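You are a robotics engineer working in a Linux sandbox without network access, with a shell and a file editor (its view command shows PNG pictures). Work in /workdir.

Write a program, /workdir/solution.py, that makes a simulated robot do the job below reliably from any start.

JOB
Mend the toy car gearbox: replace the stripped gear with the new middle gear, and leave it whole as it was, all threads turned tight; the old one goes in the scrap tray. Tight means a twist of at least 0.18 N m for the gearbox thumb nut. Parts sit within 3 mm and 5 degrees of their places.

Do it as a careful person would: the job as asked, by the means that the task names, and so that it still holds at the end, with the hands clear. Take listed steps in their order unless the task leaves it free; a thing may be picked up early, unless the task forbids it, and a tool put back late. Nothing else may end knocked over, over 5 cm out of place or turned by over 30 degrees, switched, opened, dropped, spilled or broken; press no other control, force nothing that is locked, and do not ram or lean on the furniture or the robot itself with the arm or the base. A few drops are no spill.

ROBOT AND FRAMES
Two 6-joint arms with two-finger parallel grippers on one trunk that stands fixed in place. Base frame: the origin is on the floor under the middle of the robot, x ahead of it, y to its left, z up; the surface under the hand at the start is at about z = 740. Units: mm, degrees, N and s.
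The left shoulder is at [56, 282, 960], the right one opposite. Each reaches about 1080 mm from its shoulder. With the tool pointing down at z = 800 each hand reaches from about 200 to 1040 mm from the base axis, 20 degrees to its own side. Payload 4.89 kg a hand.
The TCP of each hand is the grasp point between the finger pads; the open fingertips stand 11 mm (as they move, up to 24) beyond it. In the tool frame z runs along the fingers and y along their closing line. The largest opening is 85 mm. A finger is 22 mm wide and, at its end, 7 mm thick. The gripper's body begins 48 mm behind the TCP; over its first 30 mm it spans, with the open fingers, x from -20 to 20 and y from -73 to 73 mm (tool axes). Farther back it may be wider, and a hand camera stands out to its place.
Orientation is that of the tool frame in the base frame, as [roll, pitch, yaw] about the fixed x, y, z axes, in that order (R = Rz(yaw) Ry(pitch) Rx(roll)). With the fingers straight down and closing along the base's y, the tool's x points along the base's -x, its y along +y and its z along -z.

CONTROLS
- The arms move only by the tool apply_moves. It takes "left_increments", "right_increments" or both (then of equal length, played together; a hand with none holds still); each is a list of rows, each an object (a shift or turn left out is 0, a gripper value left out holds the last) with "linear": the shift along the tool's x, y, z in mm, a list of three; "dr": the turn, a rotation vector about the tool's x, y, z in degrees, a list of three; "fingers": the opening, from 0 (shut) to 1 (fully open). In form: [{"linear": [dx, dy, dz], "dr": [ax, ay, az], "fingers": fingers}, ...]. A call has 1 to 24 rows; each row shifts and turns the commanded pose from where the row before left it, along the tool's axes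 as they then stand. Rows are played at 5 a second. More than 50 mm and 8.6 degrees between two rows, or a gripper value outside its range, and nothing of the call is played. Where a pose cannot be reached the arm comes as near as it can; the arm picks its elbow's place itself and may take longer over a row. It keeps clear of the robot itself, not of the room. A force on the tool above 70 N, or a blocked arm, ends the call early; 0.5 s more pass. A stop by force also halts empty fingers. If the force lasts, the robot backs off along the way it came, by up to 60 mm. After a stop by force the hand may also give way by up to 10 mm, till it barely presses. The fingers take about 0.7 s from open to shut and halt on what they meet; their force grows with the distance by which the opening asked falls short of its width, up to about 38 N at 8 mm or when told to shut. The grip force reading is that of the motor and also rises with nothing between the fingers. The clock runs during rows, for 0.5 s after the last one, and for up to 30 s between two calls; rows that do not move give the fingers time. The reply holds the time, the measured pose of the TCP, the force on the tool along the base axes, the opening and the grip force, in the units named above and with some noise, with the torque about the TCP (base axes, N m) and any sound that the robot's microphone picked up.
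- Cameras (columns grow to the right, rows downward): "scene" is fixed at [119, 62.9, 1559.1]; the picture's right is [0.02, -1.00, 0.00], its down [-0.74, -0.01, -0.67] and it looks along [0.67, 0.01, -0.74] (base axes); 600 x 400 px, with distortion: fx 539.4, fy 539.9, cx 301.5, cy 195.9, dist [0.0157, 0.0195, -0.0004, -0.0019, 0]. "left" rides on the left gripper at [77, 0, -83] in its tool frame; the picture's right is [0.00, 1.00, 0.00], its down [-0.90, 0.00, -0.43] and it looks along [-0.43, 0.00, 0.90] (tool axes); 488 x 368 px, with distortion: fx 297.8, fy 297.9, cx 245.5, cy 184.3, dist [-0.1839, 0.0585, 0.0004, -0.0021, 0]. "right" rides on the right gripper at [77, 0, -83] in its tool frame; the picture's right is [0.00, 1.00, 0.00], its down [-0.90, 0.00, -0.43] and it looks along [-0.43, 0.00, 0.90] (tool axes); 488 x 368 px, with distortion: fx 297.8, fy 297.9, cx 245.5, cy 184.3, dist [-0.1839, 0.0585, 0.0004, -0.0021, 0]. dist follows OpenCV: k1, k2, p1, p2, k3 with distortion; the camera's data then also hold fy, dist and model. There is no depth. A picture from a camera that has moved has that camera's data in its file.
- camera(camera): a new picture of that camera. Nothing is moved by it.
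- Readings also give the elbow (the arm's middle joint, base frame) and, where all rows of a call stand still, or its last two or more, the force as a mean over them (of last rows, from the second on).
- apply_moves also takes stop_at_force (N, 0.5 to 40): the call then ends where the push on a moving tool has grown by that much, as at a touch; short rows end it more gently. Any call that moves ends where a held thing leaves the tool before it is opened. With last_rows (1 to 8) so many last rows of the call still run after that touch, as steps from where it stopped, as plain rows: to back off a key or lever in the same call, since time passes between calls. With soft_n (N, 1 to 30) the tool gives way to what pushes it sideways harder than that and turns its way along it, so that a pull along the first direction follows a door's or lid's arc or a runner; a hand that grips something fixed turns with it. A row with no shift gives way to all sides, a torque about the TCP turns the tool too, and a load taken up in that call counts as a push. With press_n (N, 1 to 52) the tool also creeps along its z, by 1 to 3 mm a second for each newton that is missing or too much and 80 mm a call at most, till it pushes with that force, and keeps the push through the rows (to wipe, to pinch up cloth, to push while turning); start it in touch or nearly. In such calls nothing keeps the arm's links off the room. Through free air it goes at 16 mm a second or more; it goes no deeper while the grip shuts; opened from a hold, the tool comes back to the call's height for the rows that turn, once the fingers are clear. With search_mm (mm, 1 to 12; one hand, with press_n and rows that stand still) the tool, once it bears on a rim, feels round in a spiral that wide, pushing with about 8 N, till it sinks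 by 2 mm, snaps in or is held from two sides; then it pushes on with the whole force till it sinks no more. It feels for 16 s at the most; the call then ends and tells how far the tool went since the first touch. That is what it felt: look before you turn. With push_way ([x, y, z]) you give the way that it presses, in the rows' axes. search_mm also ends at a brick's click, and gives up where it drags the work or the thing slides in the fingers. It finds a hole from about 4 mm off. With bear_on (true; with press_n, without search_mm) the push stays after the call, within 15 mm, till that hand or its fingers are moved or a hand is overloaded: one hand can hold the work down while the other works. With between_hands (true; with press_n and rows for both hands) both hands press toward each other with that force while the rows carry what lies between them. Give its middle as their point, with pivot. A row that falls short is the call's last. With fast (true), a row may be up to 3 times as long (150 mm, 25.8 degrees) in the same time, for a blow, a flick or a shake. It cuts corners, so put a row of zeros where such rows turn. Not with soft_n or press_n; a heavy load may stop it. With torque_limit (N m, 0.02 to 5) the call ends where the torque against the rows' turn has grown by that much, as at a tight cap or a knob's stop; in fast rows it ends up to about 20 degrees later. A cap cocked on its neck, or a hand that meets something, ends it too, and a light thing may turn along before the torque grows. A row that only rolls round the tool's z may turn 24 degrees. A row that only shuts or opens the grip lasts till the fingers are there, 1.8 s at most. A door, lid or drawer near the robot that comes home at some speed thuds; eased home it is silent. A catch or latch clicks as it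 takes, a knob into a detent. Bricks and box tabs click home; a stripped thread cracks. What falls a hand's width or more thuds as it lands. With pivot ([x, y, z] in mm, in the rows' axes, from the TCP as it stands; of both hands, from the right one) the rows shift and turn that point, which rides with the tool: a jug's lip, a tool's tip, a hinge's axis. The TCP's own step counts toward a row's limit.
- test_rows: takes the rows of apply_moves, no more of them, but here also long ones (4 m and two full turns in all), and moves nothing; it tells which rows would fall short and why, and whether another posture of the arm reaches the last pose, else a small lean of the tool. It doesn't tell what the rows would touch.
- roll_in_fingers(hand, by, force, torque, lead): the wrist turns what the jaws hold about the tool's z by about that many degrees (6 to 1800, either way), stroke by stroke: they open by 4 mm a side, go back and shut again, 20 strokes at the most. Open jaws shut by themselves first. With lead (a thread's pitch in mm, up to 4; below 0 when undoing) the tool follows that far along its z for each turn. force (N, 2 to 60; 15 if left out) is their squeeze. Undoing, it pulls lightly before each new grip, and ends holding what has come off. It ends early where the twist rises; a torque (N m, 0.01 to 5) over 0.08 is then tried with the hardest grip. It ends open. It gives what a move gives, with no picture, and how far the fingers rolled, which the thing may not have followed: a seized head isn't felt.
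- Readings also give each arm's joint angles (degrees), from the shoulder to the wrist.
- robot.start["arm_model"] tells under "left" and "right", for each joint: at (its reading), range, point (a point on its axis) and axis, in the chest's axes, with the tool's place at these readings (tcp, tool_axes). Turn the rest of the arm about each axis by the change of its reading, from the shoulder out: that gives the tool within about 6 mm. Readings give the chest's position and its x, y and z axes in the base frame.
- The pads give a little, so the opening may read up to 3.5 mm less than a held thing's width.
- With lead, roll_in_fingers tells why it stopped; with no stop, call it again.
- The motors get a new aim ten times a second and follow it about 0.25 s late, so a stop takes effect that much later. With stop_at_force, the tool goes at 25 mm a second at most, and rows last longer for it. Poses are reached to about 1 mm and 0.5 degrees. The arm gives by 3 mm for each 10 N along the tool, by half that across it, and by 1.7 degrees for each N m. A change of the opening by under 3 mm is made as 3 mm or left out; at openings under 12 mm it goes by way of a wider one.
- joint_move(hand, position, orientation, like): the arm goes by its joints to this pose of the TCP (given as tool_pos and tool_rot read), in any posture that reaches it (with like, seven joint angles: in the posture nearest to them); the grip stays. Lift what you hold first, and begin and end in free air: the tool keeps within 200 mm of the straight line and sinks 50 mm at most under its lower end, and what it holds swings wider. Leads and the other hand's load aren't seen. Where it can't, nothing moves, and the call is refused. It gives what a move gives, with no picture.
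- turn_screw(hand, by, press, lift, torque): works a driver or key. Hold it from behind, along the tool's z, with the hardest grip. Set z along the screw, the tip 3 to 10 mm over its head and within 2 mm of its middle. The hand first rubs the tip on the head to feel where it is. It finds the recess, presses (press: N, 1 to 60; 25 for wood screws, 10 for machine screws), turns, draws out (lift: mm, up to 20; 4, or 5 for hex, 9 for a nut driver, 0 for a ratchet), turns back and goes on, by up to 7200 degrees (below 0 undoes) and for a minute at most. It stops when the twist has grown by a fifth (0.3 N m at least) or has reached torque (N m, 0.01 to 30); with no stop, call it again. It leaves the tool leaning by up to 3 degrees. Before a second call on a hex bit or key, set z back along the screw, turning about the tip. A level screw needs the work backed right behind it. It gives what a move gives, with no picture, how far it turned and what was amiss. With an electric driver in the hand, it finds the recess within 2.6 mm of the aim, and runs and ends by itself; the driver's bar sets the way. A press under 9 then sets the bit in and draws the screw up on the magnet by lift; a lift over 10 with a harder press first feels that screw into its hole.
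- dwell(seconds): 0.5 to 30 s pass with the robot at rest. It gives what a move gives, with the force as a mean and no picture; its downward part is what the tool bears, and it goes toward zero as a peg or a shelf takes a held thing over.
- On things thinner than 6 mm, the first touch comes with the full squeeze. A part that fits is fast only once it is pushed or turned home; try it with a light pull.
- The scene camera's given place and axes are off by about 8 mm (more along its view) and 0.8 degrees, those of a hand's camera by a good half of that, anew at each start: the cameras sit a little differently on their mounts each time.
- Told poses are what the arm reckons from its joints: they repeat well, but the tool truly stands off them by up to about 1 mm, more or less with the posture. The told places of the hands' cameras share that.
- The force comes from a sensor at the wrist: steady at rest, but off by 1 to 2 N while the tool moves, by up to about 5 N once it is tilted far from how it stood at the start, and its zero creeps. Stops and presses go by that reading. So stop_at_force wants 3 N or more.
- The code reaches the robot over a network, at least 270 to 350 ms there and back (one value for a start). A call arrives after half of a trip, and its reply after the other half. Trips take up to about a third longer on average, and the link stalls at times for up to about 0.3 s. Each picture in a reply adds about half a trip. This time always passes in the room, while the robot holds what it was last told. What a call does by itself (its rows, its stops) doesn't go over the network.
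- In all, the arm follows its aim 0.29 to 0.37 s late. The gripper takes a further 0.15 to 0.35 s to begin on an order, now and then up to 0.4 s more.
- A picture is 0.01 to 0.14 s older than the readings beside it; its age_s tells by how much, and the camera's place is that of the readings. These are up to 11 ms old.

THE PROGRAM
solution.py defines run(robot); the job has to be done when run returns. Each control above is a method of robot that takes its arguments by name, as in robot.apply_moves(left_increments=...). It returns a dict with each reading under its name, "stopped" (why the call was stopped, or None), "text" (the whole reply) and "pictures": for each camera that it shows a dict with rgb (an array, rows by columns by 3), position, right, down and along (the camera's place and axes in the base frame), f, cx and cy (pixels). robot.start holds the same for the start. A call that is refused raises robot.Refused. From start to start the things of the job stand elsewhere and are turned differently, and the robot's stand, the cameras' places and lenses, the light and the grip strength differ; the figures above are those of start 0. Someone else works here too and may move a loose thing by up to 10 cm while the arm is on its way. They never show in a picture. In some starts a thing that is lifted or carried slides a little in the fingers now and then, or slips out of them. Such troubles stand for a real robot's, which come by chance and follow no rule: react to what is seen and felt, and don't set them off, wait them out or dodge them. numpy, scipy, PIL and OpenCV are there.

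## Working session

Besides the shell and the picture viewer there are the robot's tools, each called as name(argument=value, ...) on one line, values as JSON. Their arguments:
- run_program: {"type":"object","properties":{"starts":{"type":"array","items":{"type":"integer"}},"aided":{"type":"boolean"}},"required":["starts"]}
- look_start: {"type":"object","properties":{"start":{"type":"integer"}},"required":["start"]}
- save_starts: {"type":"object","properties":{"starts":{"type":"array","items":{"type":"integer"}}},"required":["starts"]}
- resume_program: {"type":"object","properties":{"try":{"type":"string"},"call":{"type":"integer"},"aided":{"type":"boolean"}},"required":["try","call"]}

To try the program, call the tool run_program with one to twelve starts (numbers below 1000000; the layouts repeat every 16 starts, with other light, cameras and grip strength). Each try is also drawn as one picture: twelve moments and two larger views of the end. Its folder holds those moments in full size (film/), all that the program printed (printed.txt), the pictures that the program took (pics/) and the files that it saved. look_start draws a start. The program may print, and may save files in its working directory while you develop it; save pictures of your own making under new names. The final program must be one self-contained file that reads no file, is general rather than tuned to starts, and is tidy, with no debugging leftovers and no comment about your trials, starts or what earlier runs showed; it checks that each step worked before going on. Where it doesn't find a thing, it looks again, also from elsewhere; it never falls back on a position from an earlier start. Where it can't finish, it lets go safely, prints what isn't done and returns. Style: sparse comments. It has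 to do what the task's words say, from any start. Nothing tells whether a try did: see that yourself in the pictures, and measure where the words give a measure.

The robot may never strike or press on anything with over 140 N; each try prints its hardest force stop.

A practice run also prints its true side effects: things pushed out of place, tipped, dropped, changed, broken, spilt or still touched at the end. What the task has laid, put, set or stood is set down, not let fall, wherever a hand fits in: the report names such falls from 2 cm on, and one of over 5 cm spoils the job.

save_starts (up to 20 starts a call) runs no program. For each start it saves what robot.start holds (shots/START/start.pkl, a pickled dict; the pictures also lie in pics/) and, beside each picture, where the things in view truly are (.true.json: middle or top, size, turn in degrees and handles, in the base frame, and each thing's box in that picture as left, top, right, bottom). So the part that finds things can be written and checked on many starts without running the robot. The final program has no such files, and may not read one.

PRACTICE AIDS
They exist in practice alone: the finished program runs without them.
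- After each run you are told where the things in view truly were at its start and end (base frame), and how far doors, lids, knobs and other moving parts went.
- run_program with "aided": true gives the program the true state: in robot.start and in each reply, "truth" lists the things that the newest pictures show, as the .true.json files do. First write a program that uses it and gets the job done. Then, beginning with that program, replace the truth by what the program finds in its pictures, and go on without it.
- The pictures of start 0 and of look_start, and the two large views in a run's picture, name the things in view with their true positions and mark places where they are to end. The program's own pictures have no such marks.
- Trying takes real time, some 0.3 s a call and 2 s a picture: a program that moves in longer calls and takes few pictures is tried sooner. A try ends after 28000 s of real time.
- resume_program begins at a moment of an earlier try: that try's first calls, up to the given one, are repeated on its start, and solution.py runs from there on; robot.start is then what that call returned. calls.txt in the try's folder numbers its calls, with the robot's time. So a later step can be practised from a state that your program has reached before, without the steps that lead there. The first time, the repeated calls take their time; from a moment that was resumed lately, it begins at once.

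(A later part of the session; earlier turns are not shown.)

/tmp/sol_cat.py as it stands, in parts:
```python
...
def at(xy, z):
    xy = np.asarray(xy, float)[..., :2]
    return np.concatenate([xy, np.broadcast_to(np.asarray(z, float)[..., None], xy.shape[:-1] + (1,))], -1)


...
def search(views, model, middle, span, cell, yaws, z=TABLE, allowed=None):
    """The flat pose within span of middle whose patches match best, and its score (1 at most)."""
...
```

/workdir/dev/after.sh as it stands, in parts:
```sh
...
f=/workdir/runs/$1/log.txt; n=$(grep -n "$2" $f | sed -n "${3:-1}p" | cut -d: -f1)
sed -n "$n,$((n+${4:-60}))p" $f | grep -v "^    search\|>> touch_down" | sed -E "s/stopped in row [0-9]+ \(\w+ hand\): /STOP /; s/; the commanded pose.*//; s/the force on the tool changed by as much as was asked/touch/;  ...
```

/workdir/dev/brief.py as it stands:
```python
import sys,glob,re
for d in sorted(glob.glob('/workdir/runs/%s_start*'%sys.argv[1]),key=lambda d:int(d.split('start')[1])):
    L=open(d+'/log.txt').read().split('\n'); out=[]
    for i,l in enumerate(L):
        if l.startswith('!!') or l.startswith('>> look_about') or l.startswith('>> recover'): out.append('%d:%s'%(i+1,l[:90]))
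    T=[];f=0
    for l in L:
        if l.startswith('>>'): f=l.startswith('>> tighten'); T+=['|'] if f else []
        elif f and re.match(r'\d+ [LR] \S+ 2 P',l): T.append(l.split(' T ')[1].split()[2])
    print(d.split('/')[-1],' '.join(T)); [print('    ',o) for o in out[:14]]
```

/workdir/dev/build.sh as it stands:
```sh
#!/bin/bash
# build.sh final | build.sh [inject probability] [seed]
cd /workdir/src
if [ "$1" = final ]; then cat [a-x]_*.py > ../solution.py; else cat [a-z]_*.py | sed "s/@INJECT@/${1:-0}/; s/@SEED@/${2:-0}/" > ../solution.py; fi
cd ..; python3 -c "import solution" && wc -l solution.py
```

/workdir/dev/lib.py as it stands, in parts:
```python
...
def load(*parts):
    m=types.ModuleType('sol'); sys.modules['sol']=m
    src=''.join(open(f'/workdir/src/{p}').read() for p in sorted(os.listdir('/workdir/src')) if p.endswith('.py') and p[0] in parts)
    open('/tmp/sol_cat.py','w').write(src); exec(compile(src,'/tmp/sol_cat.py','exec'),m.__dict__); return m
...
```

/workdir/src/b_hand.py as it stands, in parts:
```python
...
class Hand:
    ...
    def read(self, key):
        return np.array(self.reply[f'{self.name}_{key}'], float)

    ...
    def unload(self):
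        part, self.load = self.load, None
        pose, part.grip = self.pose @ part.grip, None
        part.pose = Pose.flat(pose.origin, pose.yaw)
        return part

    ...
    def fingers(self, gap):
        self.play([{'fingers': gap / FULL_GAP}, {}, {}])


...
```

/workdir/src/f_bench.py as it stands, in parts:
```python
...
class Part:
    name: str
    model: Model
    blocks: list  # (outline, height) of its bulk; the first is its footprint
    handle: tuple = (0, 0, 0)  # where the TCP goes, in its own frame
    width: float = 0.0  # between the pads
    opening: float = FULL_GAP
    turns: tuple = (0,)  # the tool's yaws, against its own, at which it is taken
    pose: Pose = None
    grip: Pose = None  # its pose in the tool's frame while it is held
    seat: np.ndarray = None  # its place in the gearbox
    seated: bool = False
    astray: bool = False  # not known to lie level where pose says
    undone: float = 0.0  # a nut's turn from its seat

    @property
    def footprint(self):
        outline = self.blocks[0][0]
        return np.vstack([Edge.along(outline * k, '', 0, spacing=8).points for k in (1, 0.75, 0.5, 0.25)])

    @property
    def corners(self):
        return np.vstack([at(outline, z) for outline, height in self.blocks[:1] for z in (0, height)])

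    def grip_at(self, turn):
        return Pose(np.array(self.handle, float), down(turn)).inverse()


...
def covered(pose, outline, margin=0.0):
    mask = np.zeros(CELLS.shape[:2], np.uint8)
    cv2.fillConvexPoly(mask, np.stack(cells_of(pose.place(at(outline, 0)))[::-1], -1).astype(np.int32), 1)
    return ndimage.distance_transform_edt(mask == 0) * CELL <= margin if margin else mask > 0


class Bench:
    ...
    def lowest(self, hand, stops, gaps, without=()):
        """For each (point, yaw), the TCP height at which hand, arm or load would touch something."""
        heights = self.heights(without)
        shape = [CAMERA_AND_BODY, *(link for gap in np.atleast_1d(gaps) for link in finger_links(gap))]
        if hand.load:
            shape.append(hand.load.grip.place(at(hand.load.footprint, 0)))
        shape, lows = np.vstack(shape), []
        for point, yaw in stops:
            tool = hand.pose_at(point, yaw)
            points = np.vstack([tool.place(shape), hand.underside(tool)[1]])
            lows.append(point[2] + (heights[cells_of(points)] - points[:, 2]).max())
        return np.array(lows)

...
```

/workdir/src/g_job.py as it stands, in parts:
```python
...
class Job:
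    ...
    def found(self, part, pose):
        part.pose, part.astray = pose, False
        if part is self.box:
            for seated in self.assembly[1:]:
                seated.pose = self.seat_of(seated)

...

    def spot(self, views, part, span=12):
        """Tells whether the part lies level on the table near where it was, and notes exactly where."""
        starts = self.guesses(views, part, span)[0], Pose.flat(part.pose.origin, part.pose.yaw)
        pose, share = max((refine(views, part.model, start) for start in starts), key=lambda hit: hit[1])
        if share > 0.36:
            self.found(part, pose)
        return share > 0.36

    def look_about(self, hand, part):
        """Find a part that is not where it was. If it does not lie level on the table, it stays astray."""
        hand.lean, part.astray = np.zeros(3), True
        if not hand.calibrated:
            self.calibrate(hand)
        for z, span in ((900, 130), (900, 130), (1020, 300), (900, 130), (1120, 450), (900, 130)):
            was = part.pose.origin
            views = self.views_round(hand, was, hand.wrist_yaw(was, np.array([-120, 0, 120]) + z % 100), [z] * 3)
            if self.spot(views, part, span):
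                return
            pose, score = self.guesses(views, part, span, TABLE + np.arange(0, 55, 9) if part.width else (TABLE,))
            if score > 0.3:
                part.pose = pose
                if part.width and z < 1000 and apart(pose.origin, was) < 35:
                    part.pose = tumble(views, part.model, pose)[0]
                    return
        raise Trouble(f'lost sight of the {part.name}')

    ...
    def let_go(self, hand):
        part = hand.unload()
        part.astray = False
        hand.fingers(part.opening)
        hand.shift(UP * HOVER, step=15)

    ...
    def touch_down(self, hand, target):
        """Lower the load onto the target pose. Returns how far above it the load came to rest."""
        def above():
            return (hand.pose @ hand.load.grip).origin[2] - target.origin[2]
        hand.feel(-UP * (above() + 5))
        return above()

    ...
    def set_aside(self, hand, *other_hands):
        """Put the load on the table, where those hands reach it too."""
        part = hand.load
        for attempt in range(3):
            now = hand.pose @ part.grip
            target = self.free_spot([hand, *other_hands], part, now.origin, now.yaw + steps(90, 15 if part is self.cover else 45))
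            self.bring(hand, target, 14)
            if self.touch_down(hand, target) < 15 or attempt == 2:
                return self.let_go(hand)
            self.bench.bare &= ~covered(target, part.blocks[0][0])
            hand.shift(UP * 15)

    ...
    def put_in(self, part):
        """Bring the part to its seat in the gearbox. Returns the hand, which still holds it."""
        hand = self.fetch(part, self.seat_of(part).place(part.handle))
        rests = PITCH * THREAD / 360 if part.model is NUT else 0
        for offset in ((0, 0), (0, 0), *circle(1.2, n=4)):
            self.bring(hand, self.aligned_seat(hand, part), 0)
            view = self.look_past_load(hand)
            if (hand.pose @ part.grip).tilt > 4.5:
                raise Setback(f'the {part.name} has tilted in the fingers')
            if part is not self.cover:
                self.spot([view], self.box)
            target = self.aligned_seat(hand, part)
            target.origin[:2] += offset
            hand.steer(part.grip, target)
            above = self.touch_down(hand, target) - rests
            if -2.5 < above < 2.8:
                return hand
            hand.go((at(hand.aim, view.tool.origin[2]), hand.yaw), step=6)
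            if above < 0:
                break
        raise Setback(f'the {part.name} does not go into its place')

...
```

```bash
cd /workdir && sed -n '224,300p' runs/024_start15/log.txt | grep -v "^    search" | sed -E "s/, 'scrap[^']*'//; s/ T [-0-9. ]+ gap/ gap/; s/'(base|middl|nut|cover|strip)[^']*',? ?//g" | cut -c1-170; echo; sed -n '222,236p;680,692p' runs/024_start10/log.txt | cut -c1-260
```

```text
## inject drive gear 6 14
151 R 411.5 9 P 447.6 -34.7 797.7 R 179.9 -0.1 -171.1 F 0.55 0.07 0.18 gap 0.0 26.1 injected drop 
!! set_aside Setback('the drive gear slipped out of the fingers')
>> tidy 
152 R 413.7 3 P 447.6 -34.7 797.7 R 179.9 -0.1 -171.1 F 0.53 0.05 0.22 gap 40.2 0.1  
153 R 415.3 3 P 447.5 -35.1 840.1 R 179.9 -0.1 -171.1 F 0.3 -0.1 -0.1 gap 40.2 0.0  
>> look_about right drive gear
154 R 420.3 16 P 448.1 -35.2 899.7 R 180.0 -0.1 90.8 F 0.1 0.0 -0.1 gap 85.0 0.0  
155 camera right ['drive 469 -35 761 y-167 t15', ]
156 R 425.4 18 P 448.1 -35.1 899.7 R 179.9 0.0 -149.2 F 0.7 0.0 -0.3 gap 85.0 0.1  
157 camera right ['drive 469 -35 761 y-167 t15', ]
158 R 430.5 18 P 448.3 -34.8 900.1 R 179.8 0.0 -29.5 F 0.2 -0.1 -0.2 gap 85.0 0.1  
159 camera right ['drive 469 -35 761 y-167 t15', ]
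    fit DRIVE_GEAR (471.8 -33.9 740.0 y-166.3 t0.0) -> (471.3 -33.8 740.0 y-166.2 t0.0) share 0.36
    fit DRIVE_GEAR (450.3 -31.6 740.0 y-174.3 t0.0) -> (451.0 -31.9 740.0 y-173.8 t0.0) share 0.04
>> take_hold right drive gear
160 R 433.8 5 P 471.6 -34.3 816.5 R -179.9 0.1 -31.3 F 0.4 0.3 0.3 gap 36.3 0.1  
161 camera right ['drive 469 -35 761 y-167 t15', ]
    fit DRIVE_GEAR (469.3 -33.3 740.0 y-166.2 t0.0) -> (469.6 -33.5 740.0 y-165.5 t0.0) share 0.30
    fit DRIVE_GEAR (469.8 -33.0 740.0 y-166.2 t0.0) -> (469.7 -33.4 740.0 y-165.7 t0.0) share 0.29
>> look_about right drive gear
162 R 437.2 5 P 471.7 -34.0 900.1 R -179.9 0.1 -30.8 F 0.5 0.0 -0.1 gap 84.6 0.1  
163 camera right ['drive 469 -35 761 y-167 t15', ]
164 R 442.3 18 P 471.7 -34.0 900.1 R 180.0 -0.2 -150.6 F 0.2 -0.3 0.2 gap 84.6 0.1  
165 camera right ['drive 469 -35 761 y-167 t15', ]
166 R 447.3 18 P 471.6 -33.9 900.2 R -179.9 -0.2 89.4 F -0.1 0.3 -0.1 gap 84.6 0.0  
167 camera right ['drive 469 -35 761 y-167 t15', ]
    fit DRIVE_GEAR (471.8 -33.8 740.0 y-166.2 t0.0) -> (471.6 -33.9 740.0 y-166.1 t0.0) share 0.37
    fit DRIVE_GEAR (472.0 -33.8 740.0 y-166.2 t0.0) -> (471.7 -33.9 740.0 y-166.2 t0.0) share 0.36
168 R 450.6 4 P 472.1 -33.8 822.8 R 180.0 0.3 88.9 F 0.2 0.1 0.3 gap 36.3 0.1  
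169 camera right ['drive 469 -35 761 y-167 t15', ]
    fit DRIVE_GEAR (473.9 -39.4 740.0 y-162.9 t0.0) -> (474.1 -39.4 740.0 y-162.1 t0.0) share 0.27
    fit DRIVE_GEAR (470.9 -36.1 740.0 y-167.8 t0.0) -> (471.2 -35.9 740.0 y-168.3 t0.0) share 0.28
>> look_about right drive gear
170 R 453.0 4 P 472.1 -34.0 899.8 R -179.9 0.3 89.4 F 0.4 0.3 -0.2 gap 85.0 0.0  
171 camera right ['drive 469 -35 761 y-167 t15', ]
172 R 458.2 19 P 471.9 -33.8 900.0 R -180.0 0.0 -150.4 F 0.4 0.1 0.2 gap 85.0 0.1  
173 camera right ['drive 469 -35 761 y-167 t15', ]
174 R 463.3 18 P 471.8 -33.8 900.0 R 179.9 0.1 -30.6 F 0.3 -0.2 0.3 gap 85.0 0.1  
175 camera right ['drive 469 -35 761 y-167 t15', ]
    fit DRIVE_GEAR (472.1 -33.9 740.0 y-166.1 t0.0) -> (471.9 -34.0 740.0 y-166.3 t0.0) share 0.34
    fit DRIVE_GEAR (472.4 -33.9 740.0 y-166.1 t0.0) -> (472.0 -33.9 740.0 y-166.4 t0.0) share 0.34
    tumble DRIVE_GEAR (473.6 -33.9 749.0 y-166.1 t0.0) -> (472.6 -33.9 749.0 y-166.1 t15.8) score 0.93
!! take_hold Setback('the drive gear does not lie level')
>> tidy 
>> look_about right drive gear
176 R 465.9 3 P 473.2 -33.6 900.2 R 179.9 0.1 -30.7 F 0.1 -0.5 0.3 gap 85.0 0.0  
177 camera right ['drive 469 -35 761 y-167 t15', ]
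178 R 470.9 18 P 473.1 -33.6 900.3 R 180.0 0.1 -150.5 F -0.1 0.1 0.0 gap 85.0 0.1  
179 camera right ['drive 469 -35 761 y-167 t15', ]
180 R 476.3 19 P 473.0 -33.6 900.2 R -179.9 0.1 89.5 F 0.4 0.0 -0.2 gap 85.0 0.1  
181 camera right ['drive 469 -35 761 y-167 t15', ]
    fit DRIVE_GEAR (471.9 -33.9 740.0 y-166.1 t0.0) -> (471.7 -34.0 740.0 y-166.4 t0.0) share 0.37
    fit DRIVE_GEAR (471.9 -33.9 740.0 y-166.1 t0.0) -> (471.7 -34.0 740.0 y-166.4 t0.0) share 0.37
>> take_hold right drive gear
182 R 479.3 4 P 472.0 -34.7 823.2 R 180.0 -0.2 88.6 F 0.0 -0.4 0.8 gap 35.9 0.1  
183 camera right ['drive 469 -35 761 y-167 t15', ]
    fit DRIVE_GEAR (473.9 -38.7 740.0 y-161.6 t0.0) -> (473.9 -39.0 740.0 y-161.9 t0.0) share 0.33
    fit DRIVE_GEAR (471.7 -36.2 740.0 y-168.0 t0.0) -> (471.4 -35.9 740.0 y-168.5 t0.0) share 0.25
>> look_about right drive gear
184 R 482.5 4 P 471.1 -34.1 899.9 R 180.0 0.1 89.6 F 0.4 -0.1 -0.4 gap 85.0 0.0  
185 camera right ['drive 469 -35 761 y-167 t15', ]
186 R 487.5 18 P 471.6 -34.3 899.9 R 179.9 0.1 -150.5 F 0.2 -0.6 0.1 gap 85.0 0.0  

150 R 407.6 8 P 720.8 -0.3 805.9 R -179.9 0.0 169.8 F 0.57 -0.13 1.16 T 0.01 0.1 0.03 gap 35.9 0.0  
151 R 409.0 2 P 722.3 -0.2 806.1 R -179.9 0.0 169.8 F 0.4 0.0 0.8 T 0.01 0.07 0.02 gap 35.9 0.1  
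152 R 410.3 2 P 720.8 -0.1 806.1 R -179.9 0.0 169.8 F 0.9 0.0 0.9 T 0.02 0.14 0.01 gap 35.9 0.0  
153 R 411.6 2 P 720.9 -0.2 806.0 R -179.9 0.0 170.3 F 0.7 -0.2 0.9 T 0.05 0.11 0.01 gap 35.9 0.0  
154 R 413.9 7 P 721.0 -0.1 792.4 R -179.9 0.0 170.3 F 0.08 -0.36 0.5 T 0.07 0.06 0.02 gap 35.9 0.0  
155 R 416.0 3 P 721.0 -0.1 792.5 R -179.9 0.0 170.3 F 0.08 -0.45 0.65 T 0.03 0.03 0.02 gap 22.9 36.7  
>> lift right stripped gear
156 R 418.8 9 P 720.6 -0.4 838.7 R -179.9 0.0 170.3 F 0.7 -0.3 -0.7 T 0.06 0.12 0.01 gap 22.9 37.2  
157 R 421.7 24 P 631.3 -10.7 809.8 R -180.0 0.1 173.8 F 0.4 -0.1 0.5 T 0.02 0.07 0.03 gap 0.0 28.6 stopped in row 11 (right hand): the held thing left the tool; the commanded pose is now the measured one 
!! scrap Setback('the stripped gear slipped out of the fingers')
>> tidy 
158 R 424.0 3 P 631.4 -10.8 809.9 R -180.0 0.1 173.8 F 0.41 -0.43 0.58 T 0.09 0.09 0.03 gap 39.9 0.0  
159 R 425.5 3 P 631.0 -11.1 851.7 R -180.0 0.1 173.8 F 0.2 -0.9 0.7 T 0.13 0.04 0.01 gap 39.9 0.1  
>> look_about right stripped gear
160 R 430.1 14 P 631.2 -10.7 899.8 R 179.8 -0.1 84.5 F 0.7 -0.7 -0.4 T 0.11 0.1 0.01 gap 85.3 0.1  
399 R 1021.0 8 P 685.7 69.7 784.5 R -179.8 0.1 -29.9 F 0.85 0.13 0.58 T -0.03 0.1 0.0 gap 39.9 0.1  
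400 R 1022.3 2 P 686.4 70.3 784.6 R -179.8 0.1 -29.9 F 0.5 -0.1 0.4 T 0.01 0.05 0.0 gap 39.9 0.0  
401 R 1024.6 7 P 686.6 70.5 770.4 R -179.8 0.1 -29.9 F 0.23 -0.27 0.39 T 0.03 0.02 0.0 gap 39.9 0.1  
402 R 1026.7 3 P 686.6 70.5 770.4 R -179.9 -0.3 -29.9 F 0.23 -0.18 0.93 T 0.03 0.03 0.0 gap 25.6 36.6  
>> lift right thumb nut
403 R 1028.3 3 P 686.9 70.8 781.4 R 179.8 0.3 -29.9 F 0.5 0.0 -0.4 T -0.01 0.05 -0.03 gap 25.6 36.8  
404 R 1031.1 24 P 696.0 -39.3 781.2 R 179.8 0.1 -65.2 F 0.2 0.0 0.0 T -0.01 0.02 -0.01 gap 0.0 29.5 stopped in row 11 (right hand): the held thing left the tool; the commanded pose is now the measured one 
!! put_in Setback('the thumb nut slipped out of the fingers')
>> tidy 
405 R 1033.3 3 P 696.0 -39.5 781.2 R 179.8 0.1 -65.2 F 0.42 0.33 -0.03 T -0.06 0.06 -0.01 gap 39.9 0.0  
406 R 1034.8 3 P 696.1 -39.4 823.3 R 179.8 0.1 -65.2 F 0.5 0.4 0.2 T -0.06 0.05 -0.01 gap 39.9 0.0  
>> look_about right thumb nut
407 R 1037.5 6 P 695.6 -39.4 899.4 R -179.8 0.0 -39.6 F 0.4 -0.2 0.0 T 0.02 0.05 -0.02 gap 85.3 0.0  
```

```bash
cd /workdir && python3 - <<'E'
import re
def sub(f,a,b):
    s=open('src/'+f).read(); assert s.count(a)==1,(f,a,s.count(a)); open('src/'+f,'w').write(s.replace(a,b))
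sub('f_bench.py',"""    seat: np.ndarray = None""","""    sag: float = 0.0  # how much lower than that it may hang
    seat: np.ndarray = None""")
sub('f_bench.py',"at(hand.load.footprint, 0)","at(hand.load.footprint, -hand.load.sag)")
sub('b_hand.py',"pose, part.grip = self.pose @ part.grip, None","pose, part.grip, part.sag = self.pose @ part.grip, None, 0.0")
sub('g_job.py',"""            if self.touch_down(hand, target) < 15 or attempt == 2:
                return self.let_go(hand)
            self.bench.bare &= ~covered(target, part.blocks[0][0])
""","""            above = self.touch_down(hand, target)
            if above < 12 or abs(above - part.sag) < 3 or attempt == 2:
                return self.let_go(hand)
            # Either something lies there or the load has slid down in the fingers.
            self.bench.bare &= ~covered(target, part.blocks[0][0])
            part.sag = above
""")
sub('g_job.py',"def spot(self, views, part, span=12):","def spot(self, views, part, span=12, enough=0.36):")
sub('g_job.py',"""        if share > 0.36:
            self.found(part, pose)
        return share > 0.36""","""        if share > enough:
            self.found(part, pose)
        return share > enough""")
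E
# shares of multi-view fits in look_about against true tilt
python3 - <<'E'
import glob,re
rows=[]
for f in glob.glob('/workdir/runs/02[2-4]_start*/log.txt'):
    L=open(f).read().split('\n')
    for i,l in enumerate(L):
        if l.startswith('>> look_about'):
            name=l.split(' ',3)[3]; cam=None; sh=[]
            for m in L[i+1:i+14]:
                if ' camera ' in m:
                    if sh: break
                    cam=m
                elif m.startswith('    fit'): sh.append((float(m.split()[-1]),[float(x) for x in re.search(r'-> \((\S+) (\S+)',m).groups()]))
                elif m.startswith('>>'): break
            if not sh or not cam: continue
            s,p=max(sh); key={'thumb nut':'nut','drive gear':'drive','new gear':'middl','stripped gear':'strip','cover':'cover','gearbox':'base','scrap tray':'scrap'}[name]
            t=[(abs(int(a[0])-p[0])+abs(int(a[1])-p[1]),int(a[2]),int(a[3])) for a in re.findall(key+r' (-?\d+) (-?\d+) (\d+) y\S+ t(\d+)',cam)]
            if t: rows.append((key,s,min(t)[1:]))
import collections
d=collections.defaultdict(list)
for k,s,(z,t) in rows: d[k,'level' if t<2 and z<={'nut':749,'drive':755,'middl':751,'strip':751,'cover':787}.get(k,999) else 'off'].append(s)
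for k in sorted(d): print(k,sorted(d[k]))
E
```

```text
('base', 'level') [0.24, 0.93]
('cover', 'level') [0.76, 0.8, 0.83, 0.95]
('cover', 'off') [0.09, 0.11, 0.18, 0.2, 0.28]
('drive', 'level') [0.88, 0.91, 0.92, 0.93]
('drive', 'off') [0.1, 0.13, 0.31, 0.33, 0.34, 0.34, 0.35, 0.36, 0.36, 0.36, 0.36, 0.37, 0.37, 0.37, 0.37, 0.37, 0.38, 0.38, 0.38]
('middl', 'level') [0.91, 0.93, 0.94]
('middl', 'off') [0.17]
('nut', 'level') [0.0, 0.11, 0.9, 0.91, 0.92, 0.98]
('nut', 'off') [0.04, 0.05, 0.05, 0.08, 0.09, 0.09, 0.1, 0.11, 0.11, 0.11, 0.13, 0.13, 0.13, 0.13, 0.14, 0.15, 0.16, 0.16, 0.17, 0.18, 0.2, 0.44, 0.5]
('strip', 'level') [0.16, 0.32, 0.33, 0.33, 0.33, 0.34, 0.34, 0.35, 0.36, 0.37, 0.4, 0.41, 0.74, 0.75, 0.8, 0.8, 0.8]
('strip', 'off') [0.14, 0.16, 0.16, 0.16, 0.16, 0.17, 0.17, 0.17, 0.21, 0.23, 0.27, 0.31, 0.39]
```

```bash
cd /workdir && python3 - <<'E'
def sub(f,a,b):
    s=open('src/'+f).read(); assert s.count(a)==1,(f,a,s.count(a)); open('src/'+f,'w').write(s.replace(a,b))
sub('g_job.py',"if self.spot(views, part, span):\n                return\n","if self.spot(views, part, span, 0.55 if part.width else 0.36):\n                return\n")
E
dev/build.sh 0 0; rm -rf dev/src_v2; cp -r src dev/src_v2
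```

```text
1415 solution.py
```

run_program(starts=[100,101,102,103,104,105,106,107,108,109,110,111], aided=true)

```text
start 100: the program ran to its end; ended at 748 s after 282 calls; force stops 0; side effects: none; picture: runs/025_start100/film.png
truly, at the start (base frame, mm): gearbox base middle [623.0, -90.0, 766.0], turned 170.0 degrees; middle gear middle [783.0, 36.0, 750.0], turned 103.0 degrees; drive gear middle [573.0, -81.0, 782.0], turned 170.0 degrees; gearbox cover middle [623.0, -90.0, 793.0], turned 170.0 degrees; gearbox thumb nut middle [629.0, -50.0, 793.0], turned 170.0 degrees; gearbox thumb nut middle [615.0, -129.0, 793.0], turned 170.0 degrees; scrap tray inside top [389.0, -63.0, 744.0], turned -135.0 degrees; gearbox leaflet middle [819.0, -236.0, 873.0], turned -134.0 degrees; scrap tray middle [389.0, -63.0, 751.0], turned -135.0 degrees
truly, at the end (base frame, mm): gearbox base middle [623.0, -89.0, 766.0], turned 169.0 degrees; middle gear middle [610.0, -87.0, 768.0], turned 54.0 degrees; drive gear middle [573.0, -80.0, 782.0], turned 172.0 degrees; gearbox cover middle [623.0, -90.0, 793.0], turned 169.0 degrees; gearbox thumb nut middle [630.0, -50.0, 793.0], turned -81.0 degrees; gearbox thumb nut middle [615.0, -128.0, 793.0], turned -75.0 degrees; stripped gear middle [389.0, -63.0, 754.0], turned -168.0 degrees; scrap tray inside top [389.0, -63.0, 744.0], turned -135.0 degrees

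start 101: the program ran to its end; ended at 827 s after 295 calls; force stops 0; side effects: none; picture: runs/025_start101/film.png
truly, at the start (base frame, mm): gearbox base middle [829.0, -23.0, 766.0], turned -85.0 degrees; middle gear middle [870.0, 186.0, 750.0], turned 147.0 degrees; drive gear middle [833.0, -74.0, 782.0], turned -85.0 degrees; gearbox cover middle [829.0, -23.0, 793.0], turned -85.0 degrees; gearbox thumb nut middle [789.0, -27.0, 793.0], turned -85.0 degrees; gearbox thumb nut middle [869.0, -21.0, 793.0], turned -85.0 degrees; scrap tray inside top [620.0, -170.0, 744.0], turned -90.0 degrees; circuit breaker middle [820.0, 325.0, 777.0], turned -90.0 degrees; circuit breaker middle [813.0, 375.0, 777.0], turned -90.0 degrees; scrap tray middle [620.0, -170.0, 751.0], turned -90.0 degrees; circuit breaker middle [818.0, 425.0, 777.0], turned -90.0 degrees; circuit breaker middle [815.0, 475.0, 777.0], turned -90.0 degrees; earth leakage switch middle [940.0, 370.0, 777.0], turned -90.0 degrees; circuit breaker middle [812.0, 525.0, 777.0], turned -90.0 degrees; blank module middle [938.0, 440.0, 773.0], turned -90.0 degrees
truly, at the end (base frame, mm): gearbox base middle [828.0, -18.0, 766.0], turned -83.0 degrees; first gear middle [825.0, 7.0, 758.0], turned -83.0 degrees; middle gear middle [830.0, -31.0, 768.0], turned 98.0 degrees; drive gear middle [834.0, -68.0, 782.0], turned -44.0 degrees; gearbox cover middle [828.0, -17.0, 793.0], turned -83.0 degrees; gearbox thumb nut middle [789.0, -23.0, 793.0], turned 36.0 degrees; gearbox thumb nut middle [868.0, -14.0, 793.0], turned 27.0 degrees; stripped gear middle [621.0, -170.0, 754.0], turned -93.0 degrees; scrap tray inside top [620.0, -170.0, 744.0], turned -90.0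 degrees

start 102: the program ran to its end; ended at 803 s after 295 calls; force stops 0; side effects: none; picture: runs/025_start102/film.png
truly, at the start (base frame, mm): gearbox base middle [696.0, -126.0, 766.0], turned -104.0 degrees; middle gear middle [690.0, 135.0, 750.0], turned 168.0 degrees; drive gear middle [683.0, -176.0, 782.0], turned -104.0 degrees; gearbox cover middle [696.0, -126.0, 793.0], turned -104.0 degrees; gearbox thumb nut middle [656.0, -118.0, 793.0], turned -104.0 degrees; gearbox thumb nut middle [734.0, -137.0, 793.0], turned -104.0 degrees; scrap tray inside top [495.0, -28.0, 744.0], turned -135.0 degrees; scrap tray middle [495.0, -28.0, 751.0], turned -135.0 degrees; gearbox leaflet middle [930.0, -219.0, 873.0], turned -139.0 degrees
truly, at the end (base frame, mm): gearbox base middle [697.0, -122.0, 766.0], turned -101.0 degrees; middle gear middle [695.0, -135.0, 768.0], turned -139.0 degrees; drive gear middle [687.0, -173.0, 782.0], turned -86.0 degrees; gearbox cover middle [698.0, -122.0, 793.0], turned -101.0 degrees; gearbox thumb nut middle [658.0, -116.0, 793.0], turned -5.0 degrees; gearbox thumb nut middle [736.0, -131.0, 793.0], turned 104.0 degrees; stripped gear middle [495.0, -29.0, 754.0], turned -78.0 degrees; scrap tray inside top [495.0, -28.0, 744.0], turned -135.0 degrees

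start 103: the program ran to its end; ended at 760 s after 287 calls; force stops 0; side effects: none; picture: runs/025_start103/film.png
truly, at the start (base frame, mm): gearbox base middle [678.0, -59.0, 766.0], turned -163.0 degrees; middle gear middle [599.0, 88.0, 750.0], turned 171.0 degrees; drive gear middle [629.0, -74.0, 782.0], turned -163.0 degrees; gearbox cover middle [678.0, -59.0, 793.0], turned -163.0 degrees; gearbox thumb nut middle [665.0, -21.0, 793.0], turned -163.0 degrees; gearbox thumb nut middle [689.0, -97.0, 793.0], turned -163.0 degrees; scrap tray inside top [460.0, 7.0, 744.0], turned -135.0 degrees; gearbox leaflet middle [881.0, -176.0, 873.0], turned -138.0 degrees; scrap tray middle [460.0, 7.0, 751.0], turned -135.0 degrees
truly, at the end (base frame, mm): gearbox base middle [682.0, -55.0, 766.0], turned -162.0 degrees; middle gear middle [669.0, -59.0, 768.0], turned 159.0 degrees; drive gear middle [633.0, -71.0, 782.0], turned -161.0 degrees; gearbox cover middle [682.0, -55.0, 793.0], turned -162.0 degrees; gearbox thumb nut middle [668.0, -17.0, 793.0], turned -67.0 degrees; gearbox thumb nut middle [693.0, -93.0, 793.0], turned -49.0 degrees; stripped gear middle [459.0, 7.0, 754.0], turned -139.0 degrees; scrap tray inside top [460.0, 7.0, 744.0], turned -135.0 degrees

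start 104: the program ran to its end; ended at 807 s after 306 calls; force stops 0; side effects: none; picture: runs/025_start104/film.png
truly, at the start (base frame, mm): gearbox base middle [555.0, -163.0, 766.0], turned -103.0 degrees; middle gear middle [685.0, 18.0, 750.0], turned 151.0 degrees; drive gear middle [544.0, -212.0, 782.0], turned -103.0 degrees; gearbox cover middle [555.0, -163.0, 793.0], turned -103.0 degrees; gearbox thumb nut middle [516.0, -155.0, 793.0], turned -103.0 degrees; gearbox thumb nut middle [594.0, -173.0, 793.0], turned -103.0 degrees; scrap tray inside top [389.0, -64.0, 744.0], turned -135.0 degrees; scrap tray middle [389.0, -64.0, 751.0], turned -135.0 degrees
truly, at the end (base frame, mm): gearbox base middle [555.0, -158.0, 766.0], turned -102.0 degrees; middle gear middle [553.0, -171.0, 768.0], turned 154.0 degrees; drive gear middle [545.0, -208.0, 782.0], turned -91.0 degrees; gearbox cover middle [556.0, -158.0, 793.0], turned -102.0 degrees; gearbox thumb nut middle [516.0, -150.0, 793.0], turned -8.0 degrees; gearbox thumb nut middle [594.0, -168.0, 793.0], turned 5.0 degrees; stripped gear middle [389.0, -63.0, 754.0], turned -78.0 degrees; scrap tray inside top [389.0, -64.0, 744.0], turned -135.0 degrees

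start 105: the program ran to its end; ended at 806 s after 300 calls; force stops 0; side effects: none; picture: runs/025_start105/film.png
truly, at the start (base frame, mm): gearbox base middle [657.0, 51.0, 766.0], turned 149.0 degrees; middle gear middle [771.0, 178.0, 750.0], turned -65.0 degrees; drive gear middle [614.0, 78.0, 782.0], turned 149.0 degrees; gearbox cover middle [657.0, 51.0, 793.0], turned 149.0 degrees; gearbox thumb nut middle [677.0, 86.0, 793.0], turned 149.0 degrees; gearbox thumb nut middle [636.0, 18.0, 793.0], turned 149.0 degrees; scrap tray inside top [424.0, -28.0, 744.0], turned -135.0 degrees; gearbox leaflet middle [907.0, -159.0, 873.0], turned -118.0 degrees; scrap tray middle [424.0, -28.0, 751.0], turned -135.0 degrees
truly, at the end (base frame, mm): gearbox base middle [664.0, 50.0, 766.0], turned 152.0 degrees; drive gear middle [619.0, 74.0, 782.0], turned 153.0 degrees; gearbox cover middle [664.0, 49.0, 793.0], turned 152.0 degrees; gearbox thumb nut middle [682.0, 85.0, 793.0], turned -69.0 degrees; gearbox thumb nut middle [645.0, 15.0, 793.0], turned -77.0 degrees; stripped gear middle [425.0, -28.0, 754.0], turned 138.0 degrees; scrap tray inside top [424.0, -28.0, 744.0], turned -135.0 degrees

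start 106: the program ran to its end; ended at 811 s after 309 calls; force stops 0; side effects: none; picture: runs/025_start106/film.png
truly, at the start (base frame, mm): gearbox base middle [731.0, -7.0, 766.0], turned 150.0 degrees; middle gear middle [811.0, 130.0, 750.0], turned 176.0 degrees; drive gear middle [686.0, 18.0, 782.0], turned 150.0 degrees; gearbox cover middle [731.0, -7.0, 793.0], turned 150.0 degrees; gearbox thumb nut middle [750.0, 28.0, 793.0], turned 150.0 degrees; gearbox thumb nut middle [710.0, -41.0, 793.0], turned 150.0 degrees; scrap tray inside top [495.0, -28.0, 744.0], turned -135.0 degrees; scrap tray middle [495.0, -28.0, 751.0], turned -135.0 degrees
truly, at the end (base frame, mm): gearbox base middle [733.0, -8.0, 766.0], turned 149.0 degrees; first gear middle [755.0, -21.0, 758.0], turned 150.0 degrees; middle gear middle [722.0, -1.0, 768.0], turned 5.0 degrees; drive gear middle [690.0, 18.0, 782.0], turned -121.0 degrees; gearbox cover middle [734.0, -8.0, 793.0], turned 149.0 degrees; gearbox thumb nut middle [753.0, 27.0, 793.0], turned -103.0 degrees; gearbox thumb nut middle [712.0, -42.0, 793.0], turned -102.0 degrees; stripped gear middle [494.0, -28.0, 754.0], turned 162.0 degrees; scrap tray inside top [495.0, -28.0, 744.0], turned -135.0 degrees

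start 107: the program ran to its end; ended at 813 s after 298 calls; force stops 0; side effects: none; picture: runs/025_start107/film.png
truly, at the start (base frame, mm): gearbox base middle [650.0, -221.0, 766.0], turned -140.0 degrees; middle gear middle [732.0, -73.0, 750.0], turned 56.0 degrees; drive gear middle [611.0, -253.0, 782.0], turned -140.0 degrees; gearbox cover middle [650.0, -221.0, 793.0], turned -140.0 degrees; gearbox thumb nut middle [624.0, -191.0, 793.0], turned -140.0 degrees; gearbox thumb nut middle [675.0, -252.0, 793.0], turned -140.0 degrees; scrap tray inside top [583.0, -39.0, 744.0], turned -65.0 degrees; scrap tray middle [583.0, -39.0, 751.0], turned -65.0 degrees
truly, at the end (base frame, mm): gearbox base middle [653.0, -220.0, 766.0], turned -139.0 degrees; middle gear middle [644.0, -228.0, 768.0], turned 4.0 degrees; drive gear middle [615.0, -253.0, 782.0], turned -150.0 degrees; gearbox cover middle [655.0, -220.0, 793.0], turned -139.0 degrees; gearbox thumb nut middle [626.0, -190.0, 793.0], turned -37.0 degrees; gearbox thumb nut middle [679.0, -250.0, 793.0], turned 49.0 degrees; stripped gear middle [583.0, -39.0, 754.0], turned -123.0 degrees; scrap tray inside top [583.0, -39.0, 744.0], turned -65.0 degrees

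start 108: the program ran to its end; ended at 839 s after 306 calls; force stops 0; side effects: none; picture: runs/025_start108/film.png
truly, at the start (base frame, mm): gearbox base middle [650.0, -52.0, 766.0], turned -151.0 degrees; middle gear middle [877.0, 39.0, 750.0], turned -146.0 degrees; drive gear middle [605.0, -76.0, 782.0], turned -151.0 degrees; gearbox cover middle [650.0, -52.0, 793.0], turned -151.0 degrees; gearbox thumb nut middle [630.0, -17.0, 793.0], turned -151.0 degrees; gearbox thumb nut middle [669.0, -87.0, 793.0], turned -151.0 degrees; scrap tray inside top [460.0, -134.0, 744.0], turned -135.0 degrees; scrap tray middle [460.0, -134.0, 751.0], turned -135.0 degrees
truly, at the end (base frame, mm): gearbox base middle [654.0, -49.0, 766.0], turned -151.0 degrees; first gear middle [676.0, -36.0, 758.0], turned -151.0 degrees; middle gear middle [643.0, -55.0, 768.0], turned 106.0 degrees; drive gear middle [609.0, -74.0, 782.0], turned -167.0 degrees; gearbox cover middle [654.0, -48.0, 793.0], turned -150.0 degrees; gearbox thumb nut middle [633.0, -14.0, 793.0], turned 1.0 degrees; gearbox thumb nut middle [673.0, -84.0, 793.0], turned -27.0 degrees; stripped gear middle [460.0, -134.0, 754.0], turned -153.0 degrees; scrap tray inside top [460.0, -134.0, 744.0], turned -135.0 degrees

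start 109: the program ran to its end; ended at 771 s after 300 calls; force stops 0; side effects: none; picture: runs/025_start109/film.png
truly, at the start (base frame, mm): gearbox base middle [606.0, -71.0, 766.0], turned -155.0 degrees; middle gear middle [710.0, -178.0, 750.0], turned 125.0 degrees; drive gear middle [560.0, -93.0, 782.0], turned -155.0 degrees; gearbox cover middle [606.0, -71.0, 793.0], turned -155.0 degrees; gearbox thumb nut middle [588.0, -36.0, 793.0], turned -155.0 degrees; gearbox thumb nut middle [622.0, -108.0, 793.0], turned -155.0 degrees; scrap tray inside top [389.0, -134.0, 744.0], turned -135.0 degrees; gearbox leaflet middle [841.0, -326.0, 873.0], turned -146.0 degrees; scrap tray middle [389.0, -134.0, 751.0], turned -135.0 degrees; circuit breaker middle [880.0, 74.0, 777.0], turned -135.0 degrees
truly, at the end (base frame, mm): gearbox base middle [609.0, -70.0, 766.0], turned -151.0 degrees; middle gear middle [598.0, -76.0, 768.0], turned 170.0 degrees; drive gear middle [564.0, -95.0, 782.0], turned -138.0 degrees; gearbox cover middle [609.0, -70.0, 793.0], turned -152.0 degrees; gearbox thumb nut middle [589.0, -35.0, 793.0], turned 44.0 degrees; gearbox thumb nut middle [627.0, -106.0, 793.0], turned -41.0 degrees; stripped gear middle [389.0, -134.0, 754.0], turned -153.0 degrees; scrap tray inside top [389.0, -134.0, 744.0], turned -135.0 degrees

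start 110: the program ran to its end; ended at 793 s after 303 calls; force stops 0; side effects: none; picture: runs/025_start110/film.png
truly, at the start (base frame, mm): gearbox base middle [659.0, 46.0, 766.0], turned -114.0 degrees; middle gear middle [656.0, -156.0, 750.0], turned 59.0 degrees; drive gear middle [638.0, -1.0, 782.0], turned -114.0 degrees; gearbox cover middle [659.0, 46.0, 793.0], turned -114.0 degrees; gearbox thumb nut middle [623.0, 61.0, 793.0], turned -114.0 degrees; gearbox thumb nut middle [695.0, 28.0, 793.0], turned -114.0 degrees; scrap tray inside top [424.0, -28.0, 744.0], turned -135.0 degrees; scrap tray middle [424.0, -28.0, 751.0], turned -135.0 degrees; gearbox leaflet middle [853.0, -258.0, 873.0], turned -131.0 degrees
truly, at the end (base frame, mm): gearbox base middle [666.0, 50.0, 766.0], turned -112.0 degrees; drive gear middle [647.0, 3.0, 782.0], turned -101.0 degrees; gearbox cover middle [666.0, 50.0, 793.0], turned -112.0 degrees; gearbox thumb nut middle [628.0, 64.0, 793.0], turned -31.0 degrees; gearbox thumb nut middle [702.0, 34.0, 793.0], turned 19.0 degrees; stripped gear middle [424.0, -28.0, 754.0], turned -124.0 degrees; scrap tray inside top [424.0, -28.0, 744.0], turned -135.0 degrees

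start 111: the program ran to its end; ended at 798 s after 292 calls; force stops 0; side effects: none; picture: runs/025_start111/film.png
truly, at the start (base frame, mm): gearbox base middle [567.0, -25.0, 766.0], turned -174.0 degrees; middle gear middle [517.0, -207.0, 750.0], turned -9.0 degrees; drive gear middle [517.0, -30.0, 782.0], turned -174.0 degrees; gearbox cover middle [567.0, -25.0, 793.0], turned -174.0 degrees; gearbox thumb nut middle [562.0, 15.0, 793.0], turned -174.0 degrees; gearbox thumb nut middle [571.0, -64.0, 793.0], turned -174.0 degrees; scrap tray inside top [354.0, -170.0, 744.0], turned -135.0 degrees; circuit breaker middle [845.0, 39.0, 777.0], turned -135.0 degrees; gearbox leaflet middle [794.0, -368.0, 873.0], turned -117.0 degrees; circuit breaker middle [875.0, 80.0, 777.0], turned -135.0 degrees; scrap tray middle [354.0, -170.0, 751.0], turned -135.0 degrees; circuit breaker middle [914.0, 111.0, 777.0], turned -135.0 degrees
truly, at the end (base frame, mm): gearbox base middle [570.0, -22.0, 766.0], turned -169.0 degrees; middle gear middle [558.0, -25.0, 768.0], turned 10.0 degrees; drive gear middle [520.0, -31.0, 782.0], turned -171.0 degrees; gearbox cover middle [571.0, -22.0, 793.0], turned -169.0 degrees; gearbox thumb nut middle [562.0, 17.0, 793.0], turned -23.0 degrees; gearbox thumb nut middle [577.0, -62.0, 793.0], turned -61.0 degrees; stripped gear middle [354.0, -169.0, 754.0], turned -176.0 degrees; scrap tray inside top [354.0, -170.0, 744.0], turned -135.0 degrees
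```

```bash
cd /workdir; python3 dev/brief.py 025; cat runs/025_start*/printed.txt; grep -l leant runs/025_start*/log.txt
```

```text
025_start100 | 0.23 0.33 | 0.24 0.33
025_start101 | 0.25 0.36 | 0.28
025_start102 | 0.27 | 0.19 0.11 0.23 0.34
025_start103 | 0.23 0.33 | 0.28
025_start104 | 0.18 0.12 0.26 0.35 | 0.23 0.21 0.11 0.27
     254:>> look_about right drive gear
025_start105 | 0.22 0.3 | 0.27
025_start106 | 0.23 0.31 | 0.18 0.29
025_start107 | 0.22 0.31 | 0.24 0.36
     157:>> look_about right gearbox
     304:>> look_about right cover
025_start108 | 0.25 0.18 0.15 0.32 | 0.23 0.32
025_start109 | 0.19 0.27 | 0.2 0.34
025_start110 | 0.22 0.3 | 0.21 0.3
025_start111 | 0.15 0.27 | 0.24 0.35
```

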